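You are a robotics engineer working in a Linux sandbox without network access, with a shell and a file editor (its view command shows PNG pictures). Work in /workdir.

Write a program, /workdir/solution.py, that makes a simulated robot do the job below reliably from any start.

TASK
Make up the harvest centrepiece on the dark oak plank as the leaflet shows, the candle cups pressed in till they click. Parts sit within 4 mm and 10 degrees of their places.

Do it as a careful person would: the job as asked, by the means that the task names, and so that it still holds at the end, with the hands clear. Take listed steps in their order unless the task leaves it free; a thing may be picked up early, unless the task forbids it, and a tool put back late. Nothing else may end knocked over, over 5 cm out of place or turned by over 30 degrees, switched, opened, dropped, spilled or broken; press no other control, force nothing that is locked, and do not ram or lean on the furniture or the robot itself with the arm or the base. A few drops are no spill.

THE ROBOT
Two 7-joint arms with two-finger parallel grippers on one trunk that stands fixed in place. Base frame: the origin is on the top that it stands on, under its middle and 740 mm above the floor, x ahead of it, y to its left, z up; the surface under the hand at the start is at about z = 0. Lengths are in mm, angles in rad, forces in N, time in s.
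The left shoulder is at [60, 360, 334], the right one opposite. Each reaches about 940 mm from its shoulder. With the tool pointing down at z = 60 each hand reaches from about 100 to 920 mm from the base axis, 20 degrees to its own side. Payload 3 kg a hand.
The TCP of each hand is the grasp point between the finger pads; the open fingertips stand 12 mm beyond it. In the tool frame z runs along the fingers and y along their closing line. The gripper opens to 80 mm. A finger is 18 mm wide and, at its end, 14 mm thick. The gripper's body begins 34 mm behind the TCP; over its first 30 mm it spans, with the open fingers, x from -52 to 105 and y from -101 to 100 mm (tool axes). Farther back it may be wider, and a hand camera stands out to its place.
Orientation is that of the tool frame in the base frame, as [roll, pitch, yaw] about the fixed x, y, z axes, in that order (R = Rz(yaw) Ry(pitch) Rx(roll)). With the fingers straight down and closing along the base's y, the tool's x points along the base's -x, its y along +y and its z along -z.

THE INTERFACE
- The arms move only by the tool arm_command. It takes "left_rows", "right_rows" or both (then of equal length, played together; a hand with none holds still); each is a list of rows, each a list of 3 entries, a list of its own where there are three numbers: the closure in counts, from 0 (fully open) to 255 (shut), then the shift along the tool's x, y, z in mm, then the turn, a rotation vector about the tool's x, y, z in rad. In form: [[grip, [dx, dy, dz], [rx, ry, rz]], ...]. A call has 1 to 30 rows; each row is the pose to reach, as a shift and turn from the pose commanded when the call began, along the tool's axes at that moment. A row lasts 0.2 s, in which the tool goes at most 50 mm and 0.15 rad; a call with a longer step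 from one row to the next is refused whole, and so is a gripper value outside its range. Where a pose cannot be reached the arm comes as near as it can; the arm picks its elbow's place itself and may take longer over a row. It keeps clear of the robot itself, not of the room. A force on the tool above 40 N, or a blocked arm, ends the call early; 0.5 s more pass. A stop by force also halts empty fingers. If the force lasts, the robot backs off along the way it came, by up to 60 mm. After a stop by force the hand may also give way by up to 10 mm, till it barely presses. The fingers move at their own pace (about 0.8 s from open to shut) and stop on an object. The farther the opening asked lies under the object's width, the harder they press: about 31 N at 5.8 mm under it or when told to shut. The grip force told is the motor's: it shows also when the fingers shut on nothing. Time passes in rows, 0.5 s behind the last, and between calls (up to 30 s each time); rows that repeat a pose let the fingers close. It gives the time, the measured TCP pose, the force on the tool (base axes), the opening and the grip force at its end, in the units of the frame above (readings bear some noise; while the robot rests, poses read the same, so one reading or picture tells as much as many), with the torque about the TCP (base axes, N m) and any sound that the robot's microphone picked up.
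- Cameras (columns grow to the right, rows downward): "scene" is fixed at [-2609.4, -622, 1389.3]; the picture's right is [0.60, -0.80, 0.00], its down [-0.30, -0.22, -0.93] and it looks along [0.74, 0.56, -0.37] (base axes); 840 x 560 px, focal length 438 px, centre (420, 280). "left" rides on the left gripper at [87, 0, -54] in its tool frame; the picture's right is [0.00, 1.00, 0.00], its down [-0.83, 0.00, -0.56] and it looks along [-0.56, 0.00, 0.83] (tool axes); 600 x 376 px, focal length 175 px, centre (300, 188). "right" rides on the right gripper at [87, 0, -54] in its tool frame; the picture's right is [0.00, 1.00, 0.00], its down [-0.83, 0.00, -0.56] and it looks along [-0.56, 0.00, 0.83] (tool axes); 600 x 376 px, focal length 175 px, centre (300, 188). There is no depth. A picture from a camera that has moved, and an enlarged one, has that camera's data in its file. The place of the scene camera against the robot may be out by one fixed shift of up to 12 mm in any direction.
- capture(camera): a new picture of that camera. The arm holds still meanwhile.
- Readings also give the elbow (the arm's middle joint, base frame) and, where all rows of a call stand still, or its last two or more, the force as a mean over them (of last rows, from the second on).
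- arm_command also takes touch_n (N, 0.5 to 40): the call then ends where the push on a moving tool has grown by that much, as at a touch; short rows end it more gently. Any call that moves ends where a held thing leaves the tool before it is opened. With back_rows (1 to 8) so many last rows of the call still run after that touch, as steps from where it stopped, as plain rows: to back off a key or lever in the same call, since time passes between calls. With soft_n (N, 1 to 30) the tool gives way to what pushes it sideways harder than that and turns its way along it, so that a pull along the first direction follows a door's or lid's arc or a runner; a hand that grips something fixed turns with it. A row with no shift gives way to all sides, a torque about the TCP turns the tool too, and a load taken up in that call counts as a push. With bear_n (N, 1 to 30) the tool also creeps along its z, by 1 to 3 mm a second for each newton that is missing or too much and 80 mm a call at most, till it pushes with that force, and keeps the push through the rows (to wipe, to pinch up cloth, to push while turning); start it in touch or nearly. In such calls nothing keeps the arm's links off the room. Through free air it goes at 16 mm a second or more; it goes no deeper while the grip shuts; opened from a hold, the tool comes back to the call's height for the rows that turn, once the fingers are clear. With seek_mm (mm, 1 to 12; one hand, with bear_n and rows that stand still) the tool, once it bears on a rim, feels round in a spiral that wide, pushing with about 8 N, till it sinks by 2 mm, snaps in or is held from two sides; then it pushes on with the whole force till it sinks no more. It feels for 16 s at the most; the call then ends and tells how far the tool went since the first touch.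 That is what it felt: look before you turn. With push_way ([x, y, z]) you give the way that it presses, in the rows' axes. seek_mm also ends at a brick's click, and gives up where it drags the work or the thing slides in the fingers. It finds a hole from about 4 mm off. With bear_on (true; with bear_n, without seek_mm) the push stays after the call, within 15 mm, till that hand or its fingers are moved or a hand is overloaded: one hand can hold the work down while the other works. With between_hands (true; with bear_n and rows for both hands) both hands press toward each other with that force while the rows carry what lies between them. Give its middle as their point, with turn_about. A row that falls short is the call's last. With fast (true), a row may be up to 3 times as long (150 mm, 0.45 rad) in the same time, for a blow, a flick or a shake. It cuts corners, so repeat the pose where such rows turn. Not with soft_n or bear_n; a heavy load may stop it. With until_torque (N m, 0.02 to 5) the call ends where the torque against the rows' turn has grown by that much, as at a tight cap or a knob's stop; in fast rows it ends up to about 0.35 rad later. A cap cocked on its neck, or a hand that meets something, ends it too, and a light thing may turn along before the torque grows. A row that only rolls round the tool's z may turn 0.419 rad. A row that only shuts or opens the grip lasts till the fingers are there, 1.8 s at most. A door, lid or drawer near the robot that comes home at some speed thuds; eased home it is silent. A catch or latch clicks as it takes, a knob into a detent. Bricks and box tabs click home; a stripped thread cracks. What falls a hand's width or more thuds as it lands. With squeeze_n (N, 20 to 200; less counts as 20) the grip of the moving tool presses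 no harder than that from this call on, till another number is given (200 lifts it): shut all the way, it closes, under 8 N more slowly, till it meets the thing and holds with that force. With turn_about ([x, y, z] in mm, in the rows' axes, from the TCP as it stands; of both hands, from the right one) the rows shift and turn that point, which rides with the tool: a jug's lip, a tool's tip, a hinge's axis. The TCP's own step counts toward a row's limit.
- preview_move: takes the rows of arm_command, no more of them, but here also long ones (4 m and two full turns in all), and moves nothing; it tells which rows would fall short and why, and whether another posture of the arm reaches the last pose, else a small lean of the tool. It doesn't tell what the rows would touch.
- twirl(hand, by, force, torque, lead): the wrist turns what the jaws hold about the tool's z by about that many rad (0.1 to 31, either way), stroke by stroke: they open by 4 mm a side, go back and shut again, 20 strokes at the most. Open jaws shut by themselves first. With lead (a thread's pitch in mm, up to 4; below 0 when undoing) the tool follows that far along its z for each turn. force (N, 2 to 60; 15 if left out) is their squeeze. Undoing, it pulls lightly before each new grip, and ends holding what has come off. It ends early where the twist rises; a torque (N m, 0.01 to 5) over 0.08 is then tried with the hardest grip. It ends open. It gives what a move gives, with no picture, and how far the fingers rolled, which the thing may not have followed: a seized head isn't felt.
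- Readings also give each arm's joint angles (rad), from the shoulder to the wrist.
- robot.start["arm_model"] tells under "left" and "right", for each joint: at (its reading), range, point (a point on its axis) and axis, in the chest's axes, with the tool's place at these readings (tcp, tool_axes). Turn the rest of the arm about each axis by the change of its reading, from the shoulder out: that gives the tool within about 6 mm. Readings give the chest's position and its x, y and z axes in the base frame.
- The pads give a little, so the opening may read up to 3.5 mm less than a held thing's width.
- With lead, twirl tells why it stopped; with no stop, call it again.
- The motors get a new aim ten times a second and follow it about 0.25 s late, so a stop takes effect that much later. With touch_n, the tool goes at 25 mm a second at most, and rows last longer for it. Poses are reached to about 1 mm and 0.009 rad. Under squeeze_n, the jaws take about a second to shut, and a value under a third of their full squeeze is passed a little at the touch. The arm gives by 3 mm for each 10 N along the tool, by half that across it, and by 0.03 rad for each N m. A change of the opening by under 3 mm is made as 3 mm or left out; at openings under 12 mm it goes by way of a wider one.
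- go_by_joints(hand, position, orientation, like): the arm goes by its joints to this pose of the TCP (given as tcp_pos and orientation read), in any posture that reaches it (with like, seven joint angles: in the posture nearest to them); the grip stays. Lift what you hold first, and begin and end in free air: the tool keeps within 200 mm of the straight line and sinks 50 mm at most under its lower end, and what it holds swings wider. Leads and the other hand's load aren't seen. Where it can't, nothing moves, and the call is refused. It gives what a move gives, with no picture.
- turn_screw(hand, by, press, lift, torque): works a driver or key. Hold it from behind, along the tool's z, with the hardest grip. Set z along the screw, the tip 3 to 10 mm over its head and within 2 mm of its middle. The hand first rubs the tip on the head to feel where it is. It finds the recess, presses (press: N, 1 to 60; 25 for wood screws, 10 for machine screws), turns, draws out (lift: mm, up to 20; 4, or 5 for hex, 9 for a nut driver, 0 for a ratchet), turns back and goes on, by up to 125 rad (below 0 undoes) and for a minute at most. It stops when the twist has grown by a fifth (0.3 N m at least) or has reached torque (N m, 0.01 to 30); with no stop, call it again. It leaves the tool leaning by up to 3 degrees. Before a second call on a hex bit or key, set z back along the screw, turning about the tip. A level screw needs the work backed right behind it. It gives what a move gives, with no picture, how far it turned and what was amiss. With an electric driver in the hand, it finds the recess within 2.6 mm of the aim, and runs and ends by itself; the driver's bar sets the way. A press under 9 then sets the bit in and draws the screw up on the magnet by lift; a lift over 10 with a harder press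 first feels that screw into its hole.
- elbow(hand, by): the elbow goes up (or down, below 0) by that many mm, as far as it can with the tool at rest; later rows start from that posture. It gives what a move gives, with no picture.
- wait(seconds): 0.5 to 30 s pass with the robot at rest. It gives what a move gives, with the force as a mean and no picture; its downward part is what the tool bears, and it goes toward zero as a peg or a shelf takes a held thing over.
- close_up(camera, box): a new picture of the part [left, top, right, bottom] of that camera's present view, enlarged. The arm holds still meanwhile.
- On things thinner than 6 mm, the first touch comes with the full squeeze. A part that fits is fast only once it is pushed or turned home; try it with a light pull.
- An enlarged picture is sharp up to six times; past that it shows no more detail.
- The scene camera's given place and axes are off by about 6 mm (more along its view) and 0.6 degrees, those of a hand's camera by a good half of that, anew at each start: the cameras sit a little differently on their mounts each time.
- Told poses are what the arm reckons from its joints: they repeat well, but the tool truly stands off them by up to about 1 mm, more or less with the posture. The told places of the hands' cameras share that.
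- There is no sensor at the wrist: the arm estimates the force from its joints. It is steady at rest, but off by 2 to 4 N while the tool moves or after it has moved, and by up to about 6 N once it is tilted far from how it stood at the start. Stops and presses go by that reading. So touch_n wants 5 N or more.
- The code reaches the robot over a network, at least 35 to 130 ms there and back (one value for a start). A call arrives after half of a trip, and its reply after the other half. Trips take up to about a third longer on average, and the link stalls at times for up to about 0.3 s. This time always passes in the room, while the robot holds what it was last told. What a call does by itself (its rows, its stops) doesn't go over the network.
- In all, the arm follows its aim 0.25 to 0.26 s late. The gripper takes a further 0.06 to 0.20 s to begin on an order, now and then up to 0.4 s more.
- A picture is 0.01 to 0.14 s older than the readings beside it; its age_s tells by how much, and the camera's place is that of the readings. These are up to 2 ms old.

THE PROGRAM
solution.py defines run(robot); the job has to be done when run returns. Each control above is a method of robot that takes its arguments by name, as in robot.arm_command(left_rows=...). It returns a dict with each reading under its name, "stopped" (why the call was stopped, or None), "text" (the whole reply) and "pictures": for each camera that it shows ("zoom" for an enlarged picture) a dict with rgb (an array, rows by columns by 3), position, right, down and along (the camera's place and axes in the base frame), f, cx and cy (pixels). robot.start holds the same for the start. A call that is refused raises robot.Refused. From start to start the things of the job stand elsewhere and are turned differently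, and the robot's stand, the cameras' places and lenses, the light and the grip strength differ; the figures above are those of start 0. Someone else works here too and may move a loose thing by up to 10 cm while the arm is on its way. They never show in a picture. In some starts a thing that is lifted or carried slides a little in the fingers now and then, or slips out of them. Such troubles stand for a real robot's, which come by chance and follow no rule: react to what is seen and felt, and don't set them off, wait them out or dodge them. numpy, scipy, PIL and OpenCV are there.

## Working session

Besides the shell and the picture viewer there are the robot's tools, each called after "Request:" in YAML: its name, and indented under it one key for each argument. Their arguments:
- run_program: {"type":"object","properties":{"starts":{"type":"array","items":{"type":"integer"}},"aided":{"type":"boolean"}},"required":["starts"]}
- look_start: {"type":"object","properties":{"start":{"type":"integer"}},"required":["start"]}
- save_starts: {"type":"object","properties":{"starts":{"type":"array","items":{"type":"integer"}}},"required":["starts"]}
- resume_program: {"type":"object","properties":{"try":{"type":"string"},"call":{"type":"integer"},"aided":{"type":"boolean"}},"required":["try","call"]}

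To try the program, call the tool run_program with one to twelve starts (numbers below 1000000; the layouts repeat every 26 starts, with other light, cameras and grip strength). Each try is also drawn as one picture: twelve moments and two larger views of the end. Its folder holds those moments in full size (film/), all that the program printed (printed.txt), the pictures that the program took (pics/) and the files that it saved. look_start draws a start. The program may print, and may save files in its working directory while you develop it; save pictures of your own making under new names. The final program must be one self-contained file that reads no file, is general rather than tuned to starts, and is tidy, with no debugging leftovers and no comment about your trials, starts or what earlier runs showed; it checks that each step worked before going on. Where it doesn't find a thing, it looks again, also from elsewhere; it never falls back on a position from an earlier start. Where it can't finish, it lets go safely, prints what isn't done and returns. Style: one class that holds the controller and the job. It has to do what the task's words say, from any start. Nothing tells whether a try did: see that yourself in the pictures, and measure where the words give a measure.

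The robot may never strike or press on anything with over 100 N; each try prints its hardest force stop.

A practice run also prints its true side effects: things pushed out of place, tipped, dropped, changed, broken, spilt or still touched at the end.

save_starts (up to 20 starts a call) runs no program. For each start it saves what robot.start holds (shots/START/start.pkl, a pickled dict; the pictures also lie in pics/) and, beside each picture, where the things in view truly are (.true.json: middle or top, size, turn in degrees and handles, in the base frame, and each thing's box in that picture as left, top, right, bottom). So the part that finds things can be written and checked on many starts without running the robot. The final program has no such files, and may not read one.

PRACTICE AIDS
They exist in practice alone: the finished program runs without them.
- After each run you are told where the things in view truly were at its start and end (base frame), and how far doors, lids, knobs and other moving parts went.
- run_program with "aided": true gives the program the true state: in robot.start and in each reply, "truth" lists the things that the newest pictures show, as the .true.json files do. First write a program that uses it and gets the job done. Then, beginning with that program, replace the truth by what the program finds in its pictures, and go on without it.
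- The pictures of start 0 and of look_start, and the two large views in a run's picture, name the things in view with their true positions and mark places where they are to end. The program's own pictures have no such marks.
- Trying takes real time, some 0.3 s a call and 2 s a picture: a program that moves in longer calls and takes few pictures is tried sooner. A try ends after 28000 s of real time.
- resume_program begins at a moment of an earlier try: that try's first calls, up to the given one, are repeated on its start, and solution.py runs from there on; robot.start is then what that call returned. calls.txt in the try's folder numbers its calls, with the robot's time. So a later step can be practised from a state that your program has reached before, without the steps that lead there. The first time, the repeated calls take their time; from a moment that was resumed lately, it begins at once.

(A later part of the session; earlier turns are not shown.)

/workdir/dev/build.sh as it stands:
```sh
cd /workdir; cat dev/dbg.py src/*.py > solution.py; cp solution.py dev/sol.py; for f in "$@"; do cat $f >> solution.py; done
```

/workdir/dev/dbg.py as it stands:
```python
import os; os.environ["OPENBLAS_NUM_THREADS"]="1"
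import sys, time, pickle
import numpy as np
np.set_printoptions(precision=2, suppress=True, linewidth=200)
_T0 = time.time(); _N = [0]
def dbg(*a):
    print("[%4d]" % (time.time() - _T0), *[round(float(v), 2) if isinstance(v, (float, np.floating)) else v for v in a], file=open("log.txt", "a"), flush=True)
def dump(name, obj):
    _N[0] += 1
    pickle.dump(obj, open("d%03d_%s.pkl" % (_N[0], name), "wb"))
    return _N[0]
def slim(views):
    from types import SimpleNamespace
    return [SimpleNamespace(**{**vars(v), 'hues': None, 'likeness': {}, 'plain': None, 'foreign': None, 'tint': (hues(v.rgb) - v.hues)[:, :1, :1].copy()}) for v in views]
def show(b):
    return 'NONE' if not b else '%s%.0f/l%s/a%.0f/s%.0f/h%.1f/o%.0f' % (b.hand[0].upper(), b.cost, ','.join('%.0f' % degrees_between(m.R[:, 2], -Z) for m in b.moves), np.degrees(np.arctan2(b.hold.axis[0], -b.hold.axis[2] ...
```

```bash
cd /workdir && sh dev/build.sh && python3 -c "import ast;ast.parse(open('solution.py').read())" && wc -l solution.py src/*.py && ls runs | tail -20
```

```text
  2003 solution.py
   250 src/10_geometry.py
   118 src/20_things.py
   145 src/25_camera.py
   127 src/30_vision.py
   159 src/32_parts.py
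   142 src/35_grasp.py
   250 src/40_motion.py
   261 src/50_look.py
   535 src/60_job.py
  3990 total
080_start135
081_start127
081_start128
081_start129
081_start130
081_start131
081_start132
081_start133
081_start134
081_start136
081_start137
081_start140
081_start141
082_start130
083_start134
084_start130
085_start134
086_start130
087_start134
088_start141
```

```bash
cd /workdir && cat src/60_job.py
```

```text
    # ------------------------------------------------------------ planning

    def seat(self, sort, hole):
        return upright(sort, (*on_board(self.boards["plank"], HOLES[hole])[:2], sort.seat))

    def roominess(self, points, without):
        """How well the hands can work at points: clear of things, edges, the arms' bases and places tried before."""
        (x, y, _), (right, left, _) = points.T, self.extent
        gaps = [distance_to(body, points) for body in self.obstacles(without)[1:]]
        near_bases = sum(np.maximum(320 - norm((points - shoulder(hand))[:, :2], axis=1), 0) for hand in HANDS)
        tried = sum(np.maximum(120 - norm(points - used, axis=1), 0) for used in self.stopovers)
        room = np.min(gaps + [x - 40, y - right - 40, left - y - 40], 0)
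        return np.minimum(room, 120) - near_bases ** 2 / 200 - 2 * tried

    def free_spots(self, near, without=None):
        """Roomy places on the bench, those near a point first."""
        right, left, depth = self.extent
        points = grid(np.arange(150, depth - 160, 15), np.arange(right + 130, left - 130, 15), 20).reshape(-1, 3)
        worth = self.roominess(points, without) - 0.12 * norm(points - near, axis=1)
        worth[clearance(np.insert(points, 3, 45, 1)[:, None], self.obstacles(without)[1:]) < 0] = -np.inf
        for _ in range(5):
            if worth.max() > -np.inf:
                spot = points[worth.argmax()]
                worth[norm(points - spot, axis=1) < 150] = -np.inf
                yield spot * (1, 1, 0)

    def choose(self, holds, *stages):
        """The best hand and hold, with a move for each stage's tool poses; else None.

        The cheapest poses are checked for the whole arm, and priced anew, till the cheapest are all checked."""
        own = np.array([hold.cost for hold in holds])
        for _ in range(500):
            totals = {hand: own + sum(cheapest(ways, hand, len(holds)) for ways in stages) for hand in HANDS}
            hand = self.holder() or min(HANDS, key=lambda hand: totals[hand].min())
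            number = totals[hand].argmin()
            if totals[hand][number] > 40:
                break
            picks = [(ways, np.where(ways.number == number, ways.cost[hand], np.inf).argmin()) for ways in stages]
            unchecked = [(ways, k) for ways, k in picks if (hand, k) not in ways.checked]
            if not unchecked:
                return SimpleNamespace(hand=hand, hold=holds[number], cost=totals[hand][number], direct=True,
                                       moves=[ways.checked[hand, k] for ways, k in picks])
            ways, k = unchecked[-1]
            move = self.posture_above(hand, ways.p[k], ways.R[k], unit(ways.up[k]), ways.solids)
            twins = ways.twin == ways.twin[k]
            ways.cost[hand][twins] = ways.risk[twins] + (move.cost if move else np.inf)
            ways.cost[hand][k] -= 1
            ways.checked[hand, k] = move and SimpleNamespace(**vars(move), opening=ways.opening[k])
        return None

    def plan_stopover(self, sort, hole, options, stages, part=None, height=0):
        """The best plan to lay a part down so that it can be taken from there to its hole; else None."""
        seat, solids, proper = self.seat(sort, hole), self.obstacles(part), holds(sort, sort.grips[0])
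        mounting = tool_poses(proper, seat, solids, True)
        best = None
        for tilt in resting_tilts(sort):
            for tried, spot in enumerate(self.free_spots(seat.tip, part)):
                for rest in resting_poses(sort, spot + height * Z, tilt):
                    plan = self.choose(options, *stages, tool_poses(options, rest, solids, True, *stages))
                    if plan and plan.cost + 6 < cost_of(best):
                        onward = self.choose(proper, tool_poses(proper, rest, solids, False, mounting), mounting)
                        plan.direct, plan.cost = False, plan.cost + min(cost_of(onward), 20) + 3 + 6 * (tilt > 2)
                        best = min(best, plan, key=cost_of)
                if cost_of(best) < 15 + 4 * tried:
                    return best
                if tried and not best:
                    break
        return best

    def plan_grasp(self, part, hole):
        """The best plan to take a part to its hole, directly or by way of a stopover; else None."""
        sort, solids, seat = part.sort, self.obstacles(part), self.seat(part.sort, hole)
        slender = sort.family in ("posy", "candle") and abs(part.axis[2]) < 0.3
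        best = None
        for swivel, grip in itertools.product(SWIVELS if slender else [0], sort.grips):
            if cost_of(best) > 16 and (taken := swivelled(part, np.mean(grip[1]), swivel, solids)):
                options, askew = holds(sort, grip), swivel != 0
                taking = tool_poses(options, taken, solids + askew * part_solids(part), False, wide=askew)
                if self.choose(options, taking):
                    plan = self.choose(options, taking, tool_poses(options, seat, solids, True, taking))
                    dbg("direct", swivel, grip[0], grip[2], show(plan))  #DBG
                    best = min(best, plan, key=cost_of)
                    if cost_of(best) > 13:
                        plan = self.plan_stopover(sort, hole, options, [taking], part)
                        dbg("stopover", show(plan))  #DBG
                        best = min(best, plan, key=cost_of)
        return best

    def plan_nudge(self, part):
        """A way to push a part that lies too near something into the open; else None."""
        others, balls = self.obstacles(part)[1:], part_balls(part)
        lowest = part_points(part.sort, part.tip, part.axis)[:, 2].min()
        middle = np.append(balls[:, :2].mean(0), max(lowest, 0) + 4)
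        edges = [place[2] + k * np.pi / 2 for place in (*self.boards.values(), self.leaflet) for k in range(4)]
        lengths, openings, options = np.arange(0, 241, 20), (0, 0.35 * part.sort.length), []
        for heading in (*np.radians(np.arange(0, 360, 15)), *edges):
            way, side, _ = rot(2, heading).T
            gaps = clearance(carried(balls, np.outer(lengths, way), np.eye(3)), others, 30)
            room = self.roominess(middle + np.outer(lengths, way), part)
            gains = (room - room[0])[np.cumprod((gaps > min(gaps[0], 0) - 3) & (room > room[0] - 12)) > 0]
            for k, aside, opening in itertools.product(range(len(gains))[2:5:2], range(-16, 17, 8), openings):
                cost = (abs(aside) / 3 + 3 * (not opening) - (gains[k] + gains.max() + lengths[k]) / 8
                        + self.random.uniform(0, 2))
                options += pushes(part_solids(part), others, middle + aside * side, lengths[k] * way, opening, cost)
        return self.easiest(options, others)

    def plan_slide(self, hole):
        """A way to push the plank's end with that hole back, the plank turning a little as it slides; else None."""
        place, end = self.boards["plank"], np.sign(HOLES[hole, 0])
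        plank = [board_solid("plank", place)] + [body for part in self.placed.values() for body in part_solids(part)]
        others = [body for body in self.obstacles()[1:] if distance_to(plank[0], body.centre * (1, 1, 0)) > 1]
        back, xs, options = rot(2, place[2]) @ Y, np.linspace(-170, 170, 50), []
        rear = on_board(place, np.outer(xs, X) + (0, 62, 20))
        ways = np.arange(2, max(PLANK_LEEWAY - norm((place - [*self.slid_from, place][0])[:2]), 3), 2)
        for aside in end * np.arange(0, 61, 10):
            swept = rear + np.multiply.outer(np.outer(ways, 1 + xs * aside / PLANK_SPREAD ** 2), back)
            way = 2 * np.cumprod(clearance(np.insert(swept, 3, 3, 2), others) > 0).sum()
            at_fingers, at_hole = way * (1 + np.array([aside, HOLES[hole, 0]]) * aside / PLANK_SPREAD ** 2)
            if at_hole > 12:
                options += pushes(plank, others, on_board(place, (aside, -60, 20)), min(at_fingers, 42) * back, 0,
                                  -at_hole / 2)
        return self.easiest(options, others + plank)

    def easiest(self, options, solids):
        """The best of these pushes that an arm can make, with that arm's posture above it; else None."""
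        best = None
        for push, hand in itertools.product(sorted(options, key=cost_of), HANDS):
            if push.cost + 5 < cost_of(best):
                posture = self.posture_above(hand, push.p, push.R, Z, solids, push.shift, 30 * Z)
                if cost_of(posture) < 10 and push.cost + 2 * posture.cost < cost_of(best):
                    best = SimpleNamespace(**vars(push) | vars(posture) | {"cost": push.cost + 2 * posture.cost})
        return best

    def plan_room(self):
        """A slide of the plank, if the hands have hardly any room at the next hole, as close to an arm's base.

        A slide may topple the posies, so all the holes to come are judged just before these go in."""
        solids, steps = self.obstacles(*self.loose), self.to_do()
        for sort, hole in steps if len(self.placed) == len(STEPS[0]) else steps[:1]:
            proper, seat = holds(sort, sort.grips[0]), self.seat(sort, hole)
            cramped = cost_of(self.choose(proper, tool_poses(proper, seat, solids, True))) > 6.5
            if cramped: dbg("cramped", hole)  #DBG
            if cramped and (move := self.plan_slide(hole)):
                return move
            solids = solids + part_solids(seat)
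        return None

    # ------------------------------------------------------------ handling

    def go(self, posture):
        if not self.travel(posture.hand, posture.q):
            raise Setback(f"the {posture.hand} arm finds no way")

    def holder(self):
        return next((hand for hand in HANDS if self.held[hand]), None)

    def in_hand(self, hand):
        return moved(self.held[hand], *self.pose(hand))

    def pick_up(self, part, hold, grasp):
        hand, sort, up = grasp.hand, part.sort, grasp.up
        self.set_jaws(hand, grasp.opening, squeeze_n=20 if sort.family in ("gourd", "posy") else 30)
        self.go(grasp)
        above = grasp.p + min(grasp.height, 60) * up
        self.shift(hand, above - self.pose(hand)[0], step=8)
        view = self.picture_of(hand, middle_of(part), 60)
        aside, fit = offset_in(view, part)
        dbg("  check", view.n, aside, fit)  #DBG
        if aside > 8 or fit < 0.1:
            self.failed[hand].append((above, grasp.R))
            raise Setback(f"the {sort.name} is not where it was")
        if self.home_in(hand, above - 5 * up, grasp.R, 0.6) and self.feel_to(hand, grasp.p, 2.5):
            if not self.state["stopped"]:
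                self.home_in(hand, grasp.p, grasp.R, 0.8)
            self.close_on(hand, hold)
        dbg("  shut", self.opening(hand), self.state[hand + "_grip_force"], self.pose(hand)[0] - grasp.p, self.force(hand))  #DBG
        if self.squeeze(hand) < 5 or not min(0.72 * hold.width, hold.width - 3.2) < self.opening(hand) < hold.width + 4:
            self.failed[hand].append((above, grasp.R))
            self.set_jaws(hand, grasp.opening + 6, rest=2)
            self.shift(hand, grasp.p + 85 * up - self.pose(hand)[0], step=8)
            raise Setback(f"the fingers didn't get round the {sort.name}")
        self.loose = [other for other in self.loose if other is not part]
        self.placed = {key: other for key, other in self.placed.items() if other is not part}
        self.held[hand] = hold
        self.shift(hand, 30 * Z, step=5)
        self.shift(hand, 60 * Z, step=12)
        self.check_hold(hand)

    def shove(self, move, force):
        """Push something along the bench with the fingers, no harder than that."""
        hand = move.hand
        dbg("shove", hand, move.p, move.shift)  #DBG
        self.in_doubt = True
        self.set_jaws(hand, move.opening)
        self.go(move)
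        if self.feel_to(hand, move.p, 3):
            self.shift(hand, move.shift, step=2.5, touch_n=force)
            dbg("shoved", self.pose(hand)[0] - move.p, self.force(hand))  #DBG
            self.shift(hand, -8 * unit(move.shift))
        self.shift(hand, 90 * Z, step=12)
        self.set_jaws(hand, 80)

    def let_go(self, hand, opening):
        """Open the fingers and draw them clear; gives the part as it was left."""
        part = self.in_hand(hand)
        self.set_jaws(hand, opening, rest=2)
        self.held[hand] = None
        self.shift(hand, -45 * self.pose(hand)[1][:, 2], step=8)
        self.shift(hand, 50 * Z)
        return part

    def lay_down(self, move):
        """Lay the held part on a free place of the bench, from where it can be taken anew."""
        self.go(move)
        self.set_down(move.hand, move.opening)

    def set_down(self, hand, opening):
        """Lower the held part till it touches, and leave it there."""
        part = self.in_hand(hand)
        height = part_points(part.sort, part.tip, part.axis)[:, 2].min()
        if self.feel_to(hand, self.pose(hand)[0] + (10 - height) * Z, 4):
            self.shift(hand, -11.5 * Z, step=0.6, touch_n=5)
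        self.check_hold(hand)
        dbg("laid", self.in_hand(hand).tip, degrees_between(self.in_hand(hand).axis, Z), self.force(hand))  #DBG
        self.loose.append(self.let_go(hand, opening))
        self.stopovers.append(middle_of(self.loose[-1]))

    def lift_clear(self, hand):
        """Take the other arm out of the way, and raise a part that is held low."""
        self.park(OTHER[hand])
        if self.in_hand(hand).tip[2] < self.held[hand].sort.mouth + 35:
            self.shift(hand, 45 * Z, step=12)
        self.check_hold(hand)

    def put_aside(self, hand, hole):
        """Lay down a held part that cannot go into its hole as it is."""
        hold = self.held[hand]
        self.lift_clear(hand)
        for height in (0, 6, 14):
            plan = self.plan_stopover(hold.sort, hole, [hold], [], height=height)
            if plan:
                self.lay_down(plan.moves[0])
                return
        raise Setback(f"the {hold.sort.name} can be neither mounted nor laid down as it is held")

    def measure_hold(self, hand, marks=()):
        """With the other hand's camera, see how the part sits in the fingers; tell whether that could be done.

        The marks are holes of the plank to be seen along with it, which tie the plank to the same pictures."""
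        part = self.in_hand(hand)
        sort = part.sort
        points = np.vstack([part.tip + np.outer((0, 6, 12, 20, min(sort.middle, 50)), part.axis), *marks])
        views = self.look_around(OTHER[hand], points, 35, 2, (42, 30, 54) if sort.family == "candle" else (24, 35, 46))
        self.check_hold(hand)
        if len(views) < 2 or (marks and not self.anchor(views)):
            dbg("NO MEASURE", len(views))  #DBG
            return False
        if sort.family == "candle":
            views.append(self.picture_of(hand, points[:5], 30))
        p, R = self.pose(hand)

        def doubt(tip, axis):
            slide = tip - part.tip + (axis - part.axis) * (part.axis @ (p - part.tip))
            aside = (tip + axis * (axis @ (p - tip)) - p) @ R[:, 1]
            return (5 * max(abs(aside) - 2, 0) + 10 * max(norm(slide) - 12, 0) + 0.3 * norm(tip - part.tip)
                    + 0.3 * degrees_between(axis, part.axis))

        rough, fine = (matcher(sort, views, middle_of(part), detail, self.alike(part)) for detail in (0.9, 0.25))
        found = max((refine(sort, rough, middle_of(part), turn(R[:, 1] * swing) @ part.axis, spread, 10, doubt)
                     for swing, spread in ((0, 2), (0, 6), (0.4, 4), (-0.4, 4))), key=lambda pose: pose.score)
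        found = refine(sort, fine, middle_of(found), found.axis, 0.8, 14, doubt)
        if sort is POSY:
            found = trued(found, views)
        dbg("measured", sort.name, R.T @ (found.tip - part.tip), degrees_between(found.axis, part.axis), "fit", found.fit, "open", self.opening(hand), "sep", round(degrees_between(views[0].p - part.tip, views[1].p - part.tip)), dump("hold", (slim(views), found)))  #DBG
        far_fetched = found.fit < 0.1 and degrees_between(found.axis, part.axis) > 12
        if far_fetched or not all(tip_shows(view, found) for view in views[:2]):
            dbg("NO TIP")  #DBG
            return False
        vars(self.held[hand]).update(vars(seen_from(found, p, R)))
        return True

    def measure_in_the_open(self, hand):
        """Hold the part up between the arms to measure the hold there, and look at the plank's holes."""
        hold = self.held[hand]
        self.lift_clear(hand)
        for spot in self.free_spots(np.array([330, -60 * SIDE[hand], 0])):
            plan = self.choose([hold], tool_poses([hold], upright(hold.sort, spot + 70 * Z), self.obstacles(), True))
            if plan and self.travel(hand, plan.moves[0].q) and self.measure_hold(hand):
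                break
            self.park(OTHER[hand])
        holes = on_board(self.boards["plank"], HOLES)[self.free_holes()] + 3 * Z
        for watcher in (OTHER[hand], hand):
            if not len(holes):
                return
            if self.park(OTHER[hand]) and self.anchor(self.look_around(watcher, holes, 20, 1, (60, 75, 45))):
                return
        raise Setback("the plank is not where it was")

    def pose_over(self, hand, hole, height):
        """The nearest tool pose that has the held part upright, its tip so high over the hole's mouth."""
        part, R = self.in_hand(hand), self.pose(hand)[1]
        R = Rotation.align_vectors([Z + self.trim[hole]], [part.axis])[0].as_matrix() @ R
        tip = (*self.seat(part.sort, hole).tip[:2], part.sort.mouth + height)
        return tip - R @ self.held[hand].tip, R

    def can_right(self, hand, hole):
        """Whether a small turn sets the held part upright, with room for the gripper all the way down."""
        sort = self.held[hand].sort
        p, R = self.pose_over(hand, hole, sort.seat - sort.mouth)
        gap = clearance(carried(PALM, p + np.outer((0, 25, 50), Z), R), self.obstacles()).min()
        return gap > -1 and degrees_between(self.in_hand(hand).axis, Z) < 12

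    def bring_over(self, hand, hole):
        """Carry the held part to just above its hole; gives the move, or None if this hold allows none."""
        hold = self.held[hand]
        self.lift_clear(hand)
        for _ in range(4):
            plan = self.choose([hold], tool_poses([hold], self.seat(hold.sort, hole), self.obstacles(), True))
            dbg("over", show(plan), plan and plan.moves[0].q)  #DBG
            if plan and self.travel(hand, plan.moves[0].q):
                lower = self.pose(hand)[0] + Z * (hold.sort.mouth + 22 - self.in_hand(hand).tip[2])
                if not self.feel_to(hand, lower, 4):
                    self.shift(hand, 20 * Z)
                self.check_hold(hand)
                return plan.moves[0]
        return None

    def bear_down(self, hand, idle):
        """Push the held part down till it is home or bears all it may; tell whether it is well in its hole.

        A cup is pressed till it clicks, and a posy set on the hole's bottom so that it stays upright.
        Candles and gourds sink the last bit by themselves."""
        sort, entry = self.held[hand].sort, self.pose(hand)[0]
        self.shift(hand, np.zeros(3), rest=2)
        for _ in range(30):
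            self.check_hold(hand)
            left, push = self.in_hand(hand).tip[2] - sort.seat, self.force(hand) - idle
            dbg("  push", left, push, self.pose(hand)[0][:2] - entry[:2], self.clicked)  #DBG
            limit = 3.5 if sort is not CUP else 6 if left > 13 else 12 if left > 9.5 else 31
            if self.clicked or push[2] > limit or left < {"cup": -7, "posy": 0.3}.get(sort.family, 1.3):
                break
            if left > 8 or sort is not CUP:
                entry = self.pose(hand)[0]
            aside = (0.06 * push + 0.7 * (entry - self.pose(hand)[0])) * (1, 1, 0)
            self.shift(hand, aside - Z * (1.6 if sort is CUP else 1.2), step=0.7, rest=2)
        self.shift(hand, 0.3 * max(push[2] - 1, 0) * Z, step=3, rest=1)
        return left < 8 if sort is not CUP else self.clicked or (left <= 9.5 and push[2] > 10)

    def push_home(self, hand, hole, aside):
        """Lower the part into its hole; tell whether it went in, or else draw it back.

        A cup that is well in would bring the plank up with it, so it is gripped anew and pressed again instead."""
        hold = self.held[hand]
        sort, (p, R) = hold.sort, self.pose_over(hand, hole, 4)
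        aligned = (self.home_in(hand, p + 16 * Z, R, 1.5) and self.feel_to(hand, p + aside + Z, 2)
                   and self.home_in(hand, p + aside, R))
        idle, self.clicked = self.force(hand), False
        dbg("  aligned", self.pose(hand)[0] - p - aside, self.force(hand), aligned)  #DBG
        if aligned:
            self.shift(hand, -Z * (2 + sort.mouth - sort.seat), step=0.8, touch_n=5)
        if not (aligned and self.bear_down(hand, idle)):
            self.shift(hand, Z * (sort.mouth + 22 - self.in_hand(hand).tip[2]), step=3)
            return False
        for _ in range(4):
            if sort is not CUP or self.clicked:
                break
            self.set_jaws(hand, hold.width + 6, rest=2)
            self.close_on(hand, hold)
            self.bear_down(hand, idle)
        return True

    def mount_part(self, hand, hole):
        """Put the held part into its hole and let go; tell whether this hold allowed it."""
        hold, holes = self.held[hand], on_board(self.boards["plank"], HOLES)
        marks = sorted(holes[self.free_holes()] + 3 * Z, key=lambda other: norm(other - holes[hole]))[:1]
        move, misses = self.bring_over(hand, hole), 0
        for _ in range(7):
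            if not move:
                break
            tip, axis = hold.tip, hold.axis
            if not self.measure_hold(hand, marks):
                self.measure_in_the_open(hand)
                move = self.bring_over(hand, hole)
            elif not self.can_right(hand, hole):
                move = self.bring_over(hand, hole)
            self.park(OTHER[hand])
            if move and norm(hold.tip - tip) < 10 and degrees_between(hold.axis, axis) < 8:
                if self.push_home(hand, hole, rot(2, 2.1 * misses) @ X * 1.3 * (misses > 1)):
                    self.placed[hold.sort.name, hole] = self.seat(hold.sort, hole)
                    self.settings[hole] += 1
                    self.failed, self.stopovers = {hand: [] for hand in HANDS}, []
                    self.let_go(hand, move.opening)
                    return True
                misses += 1
                if misses % 2 == 0:
                    self.failed[hand].append((move.p + move.height * Z, move.R))
                    move = self.bring_over(hand, hole)
            elif move:
                self.home_in(hand, *self.pose_over(hand, hole, 20), 1.5)
            self.check_hold(hand)
        return False

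    # ------------------------------------------------------------ the job

    def check_seat(self, sort, hole):
        """Look whether a mounted part stands at its place; if it doesn't, it is to be found and mounted anew.

        Gives the part as it was seen, or None if no camera got a look."""
        part = self.placed[sort.name, hole]
        points = part.tip + np.outer(np.linspace(sort.mouth - sort.seat + 5, min(sort.length, 110), 4), Z)
        views = self.look_with_either(points, 45, 2, (35, 50), part)
        if len(views) < 2:
            return None
        self.anchor(views)
        seat, others = self.seat(sort, hole), self.alike(self.placed[sort.name, hole])
        match = matcher(sort, views, middle_of(seat), 0.35, others, sort.mouth)
        found = refine(sort, match, middle_of(seat), Z, 2, 14, lambda tip, axis: 4 * norm(tip - seat.tip))
        if sort is POSY:
            found = trued(found, views, sort.mouth)
        dbg("verify", sort.name, middle_of(found) - middle_of(seat), degrees_between(found.axis, Z), "fit", found.fit, dump("verify", (slim(views), found)))  #DBG
        off = (middle_of(found) - middle_of(seat)) / ((5, 5, 7) if sort is POSY else (3.5, 3.5, 4))
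        if found.fit < 0.15 or max(norm(off[:2]), abs(off[2])) > 1 or degrees_between(found.axis, Z) > 13:
            del self.placed[sort.name, hole]
            raise Setback(f"the {sort.name} doesn't sit at its place")
        return found

    def draw_if_leaning(self, seen, hole):
        """Take out a posy that has toppled against the rim of its wide hole, so that it is set in anew.

        If that recurs, it is set in with a slight lean the other way."""
        posy, seat = self.placed[POSY.name, hole], self.seat(POSY, hole)
        posy.tip, posy.axis = seen.tip + (POSY.seat - seen.tip[2]) * seen.axis, seen.axis
        aside = norm((posy.tip + POSY.length / 2 * posy.axis - seat.tip)[:2])
        dbg("lean", aside, self.settings[hole])  #DBG
        if aside > 2.8 and self.settings[hole] < MOST_SETTINGS:
            if self.settings[hole] > 1:
                self.trim[hole] -= 0.016 * unit(posy.axis * (1, 1, 0))
            for hand in HANDS:
                self.park(hand)
            proper, solids = holds(POSY, POSY.grips[0]), self.obstacles(posy)
            taking = tool_poses(proper, posy, solids, False)
            plan = self.choose(proper, taking, tool_poses(proper, seat, solids, True, taking))
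            dbg("draw", show(plan))  #DBG
            if cost_of(plan) < 13:
                self.pick_up(posy, plan.hold, plan.moves[0])

    def fetch(self, sort, hole):
        """Pick up a part of that sort, or else make more room for that: at its hole or where it lies."""
        parts = [part for part in self.loose if part.sort is sort]
        if not parts:
            raise Setback(f"no {sort.name} is to be seen")
        part = min(parts, key=lambda part: norm(part.tip - self.seat(sort, hole).tip))
        self.examine(part)
        for hand in HANDS:
            self.park(hand)
        if len(self.slid_from) < 3 and (move := self.plan_room()):
            self.slid_from.append(self.boards["plank"])
            self.shove(move, 32)
        elif plan := self.plan_grasp(part, hole):
            self.pick_up(part, plan.hold, plan.moves[0])
            if not plan.direct:
                self.lay_down(plan.moves[1])
        elif move := self.plan_nudge(part):
            self.stopovers.append(middle_of(part))
            self.shove(move, 8)
        else:
            raise Setback(f"the fingers cannot get at the {sort.name}")

    def fit_in(self, sort, hole):
        """Bring a part to its place, or at least a step nearer to it."""
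        if self.in_doubt:
            self.take_stock()
        if not self.holder():
            self.fetch(sort, hole)
        hand = self.holder()
        if hand and not self.mount_part(hand, hole):
            self.put_aside(hand, hole)
        elif hand and not (sort is CUP and self.clicked):
            seen = self.check_seat(sort, hole)
            if sort is CUP:
                print(f"Not done: the cup in hole {hole + 1} is pressed in but has not clicked.")
            elif seen and sort is POSY:
                self.draw_if_leaning(seen, hole)

    def look_over(self):
        """See that all that was mounted still stands: the gourds at a glance, what can lean from close by."""
        _, posies, candles, gourds = STEPS
        middles = np.array([middle_of(self.placed[sort.name, hole]) for sort, hole in gourds])
        views = self.look_with_either(middles + 150 * Z, 150, 2, (60, 75))
        for sort, hole in gourds + posies + candles:
            part = self.placed[sort.name, hole]
            dbg("final", sort.name, agreement(part, showing(views, middle_of(part)), sort.mouth))  #DBG
            if sort.family != "gourd" or agreement(part, showing(views, middle_of(part)), sort.mouth) < 0.3:
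                self.check_seat(sort, hole)

    def to_do(self):
        return [(sort, hole) for step in STEPS for sort, hole in step if (sort.name, hole) not in self.placed]

    def make_up(self):
        """Mount the parts in the leaflet's order, whatever happens on the way, and take the hands clear."""
        for hand in HANDS:
            self.shift(hand, Z * max(400 - self.pose(hand)[0][2], 0), step=40)
        goes = Counter()
        while self.to_do() and max(goes.values(), default=0) < MOST_GOES:
            sort, hole = self.to_do()[0]
            dbg("=====", sort.name, hole, "t", self.state["time"], "cpu", time.process_time())  #DBG
            try:
                self.fit_in(sort, hole)
                if not self.to_do():
                    self.look_over()
            except self.troubles as trouble:
                print(f"Looking again: {trouble}.")
                dbg("SETBACK", trouble)  #DBG
                self.in_doubt = True
            goes.update((sort.name, hole) for sort, hole in self.to_do()[:1])
        self.wind_up()

    def wind_up(self):
        """Let go of anything still held, take both hands clear and say what isn't done."""
        hand = self.holder()
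        for release in (lambda: self.put_aside(hand, self.to_do()[0][1]), lambda: self.set_down(hand, 60)):
            try:
                if self.holder():
                    release()
            except self.troubles as trouble:
                print(f"While letting go: {trouble}.")
        for hand in HANDS:
            self.park(hand)
        if self.to_do():
            print("Not done: " + ", ".join(f"the {sort.name} in hole {hole + 1}" for sort, hole in self.to_do()) + ".")
        dbg("END", self.state["time"], "cpu", time.process_time(), self.boards.get("plank"))  #DBG


def run(robot):
    Centrepiece(robot).make_up()
```

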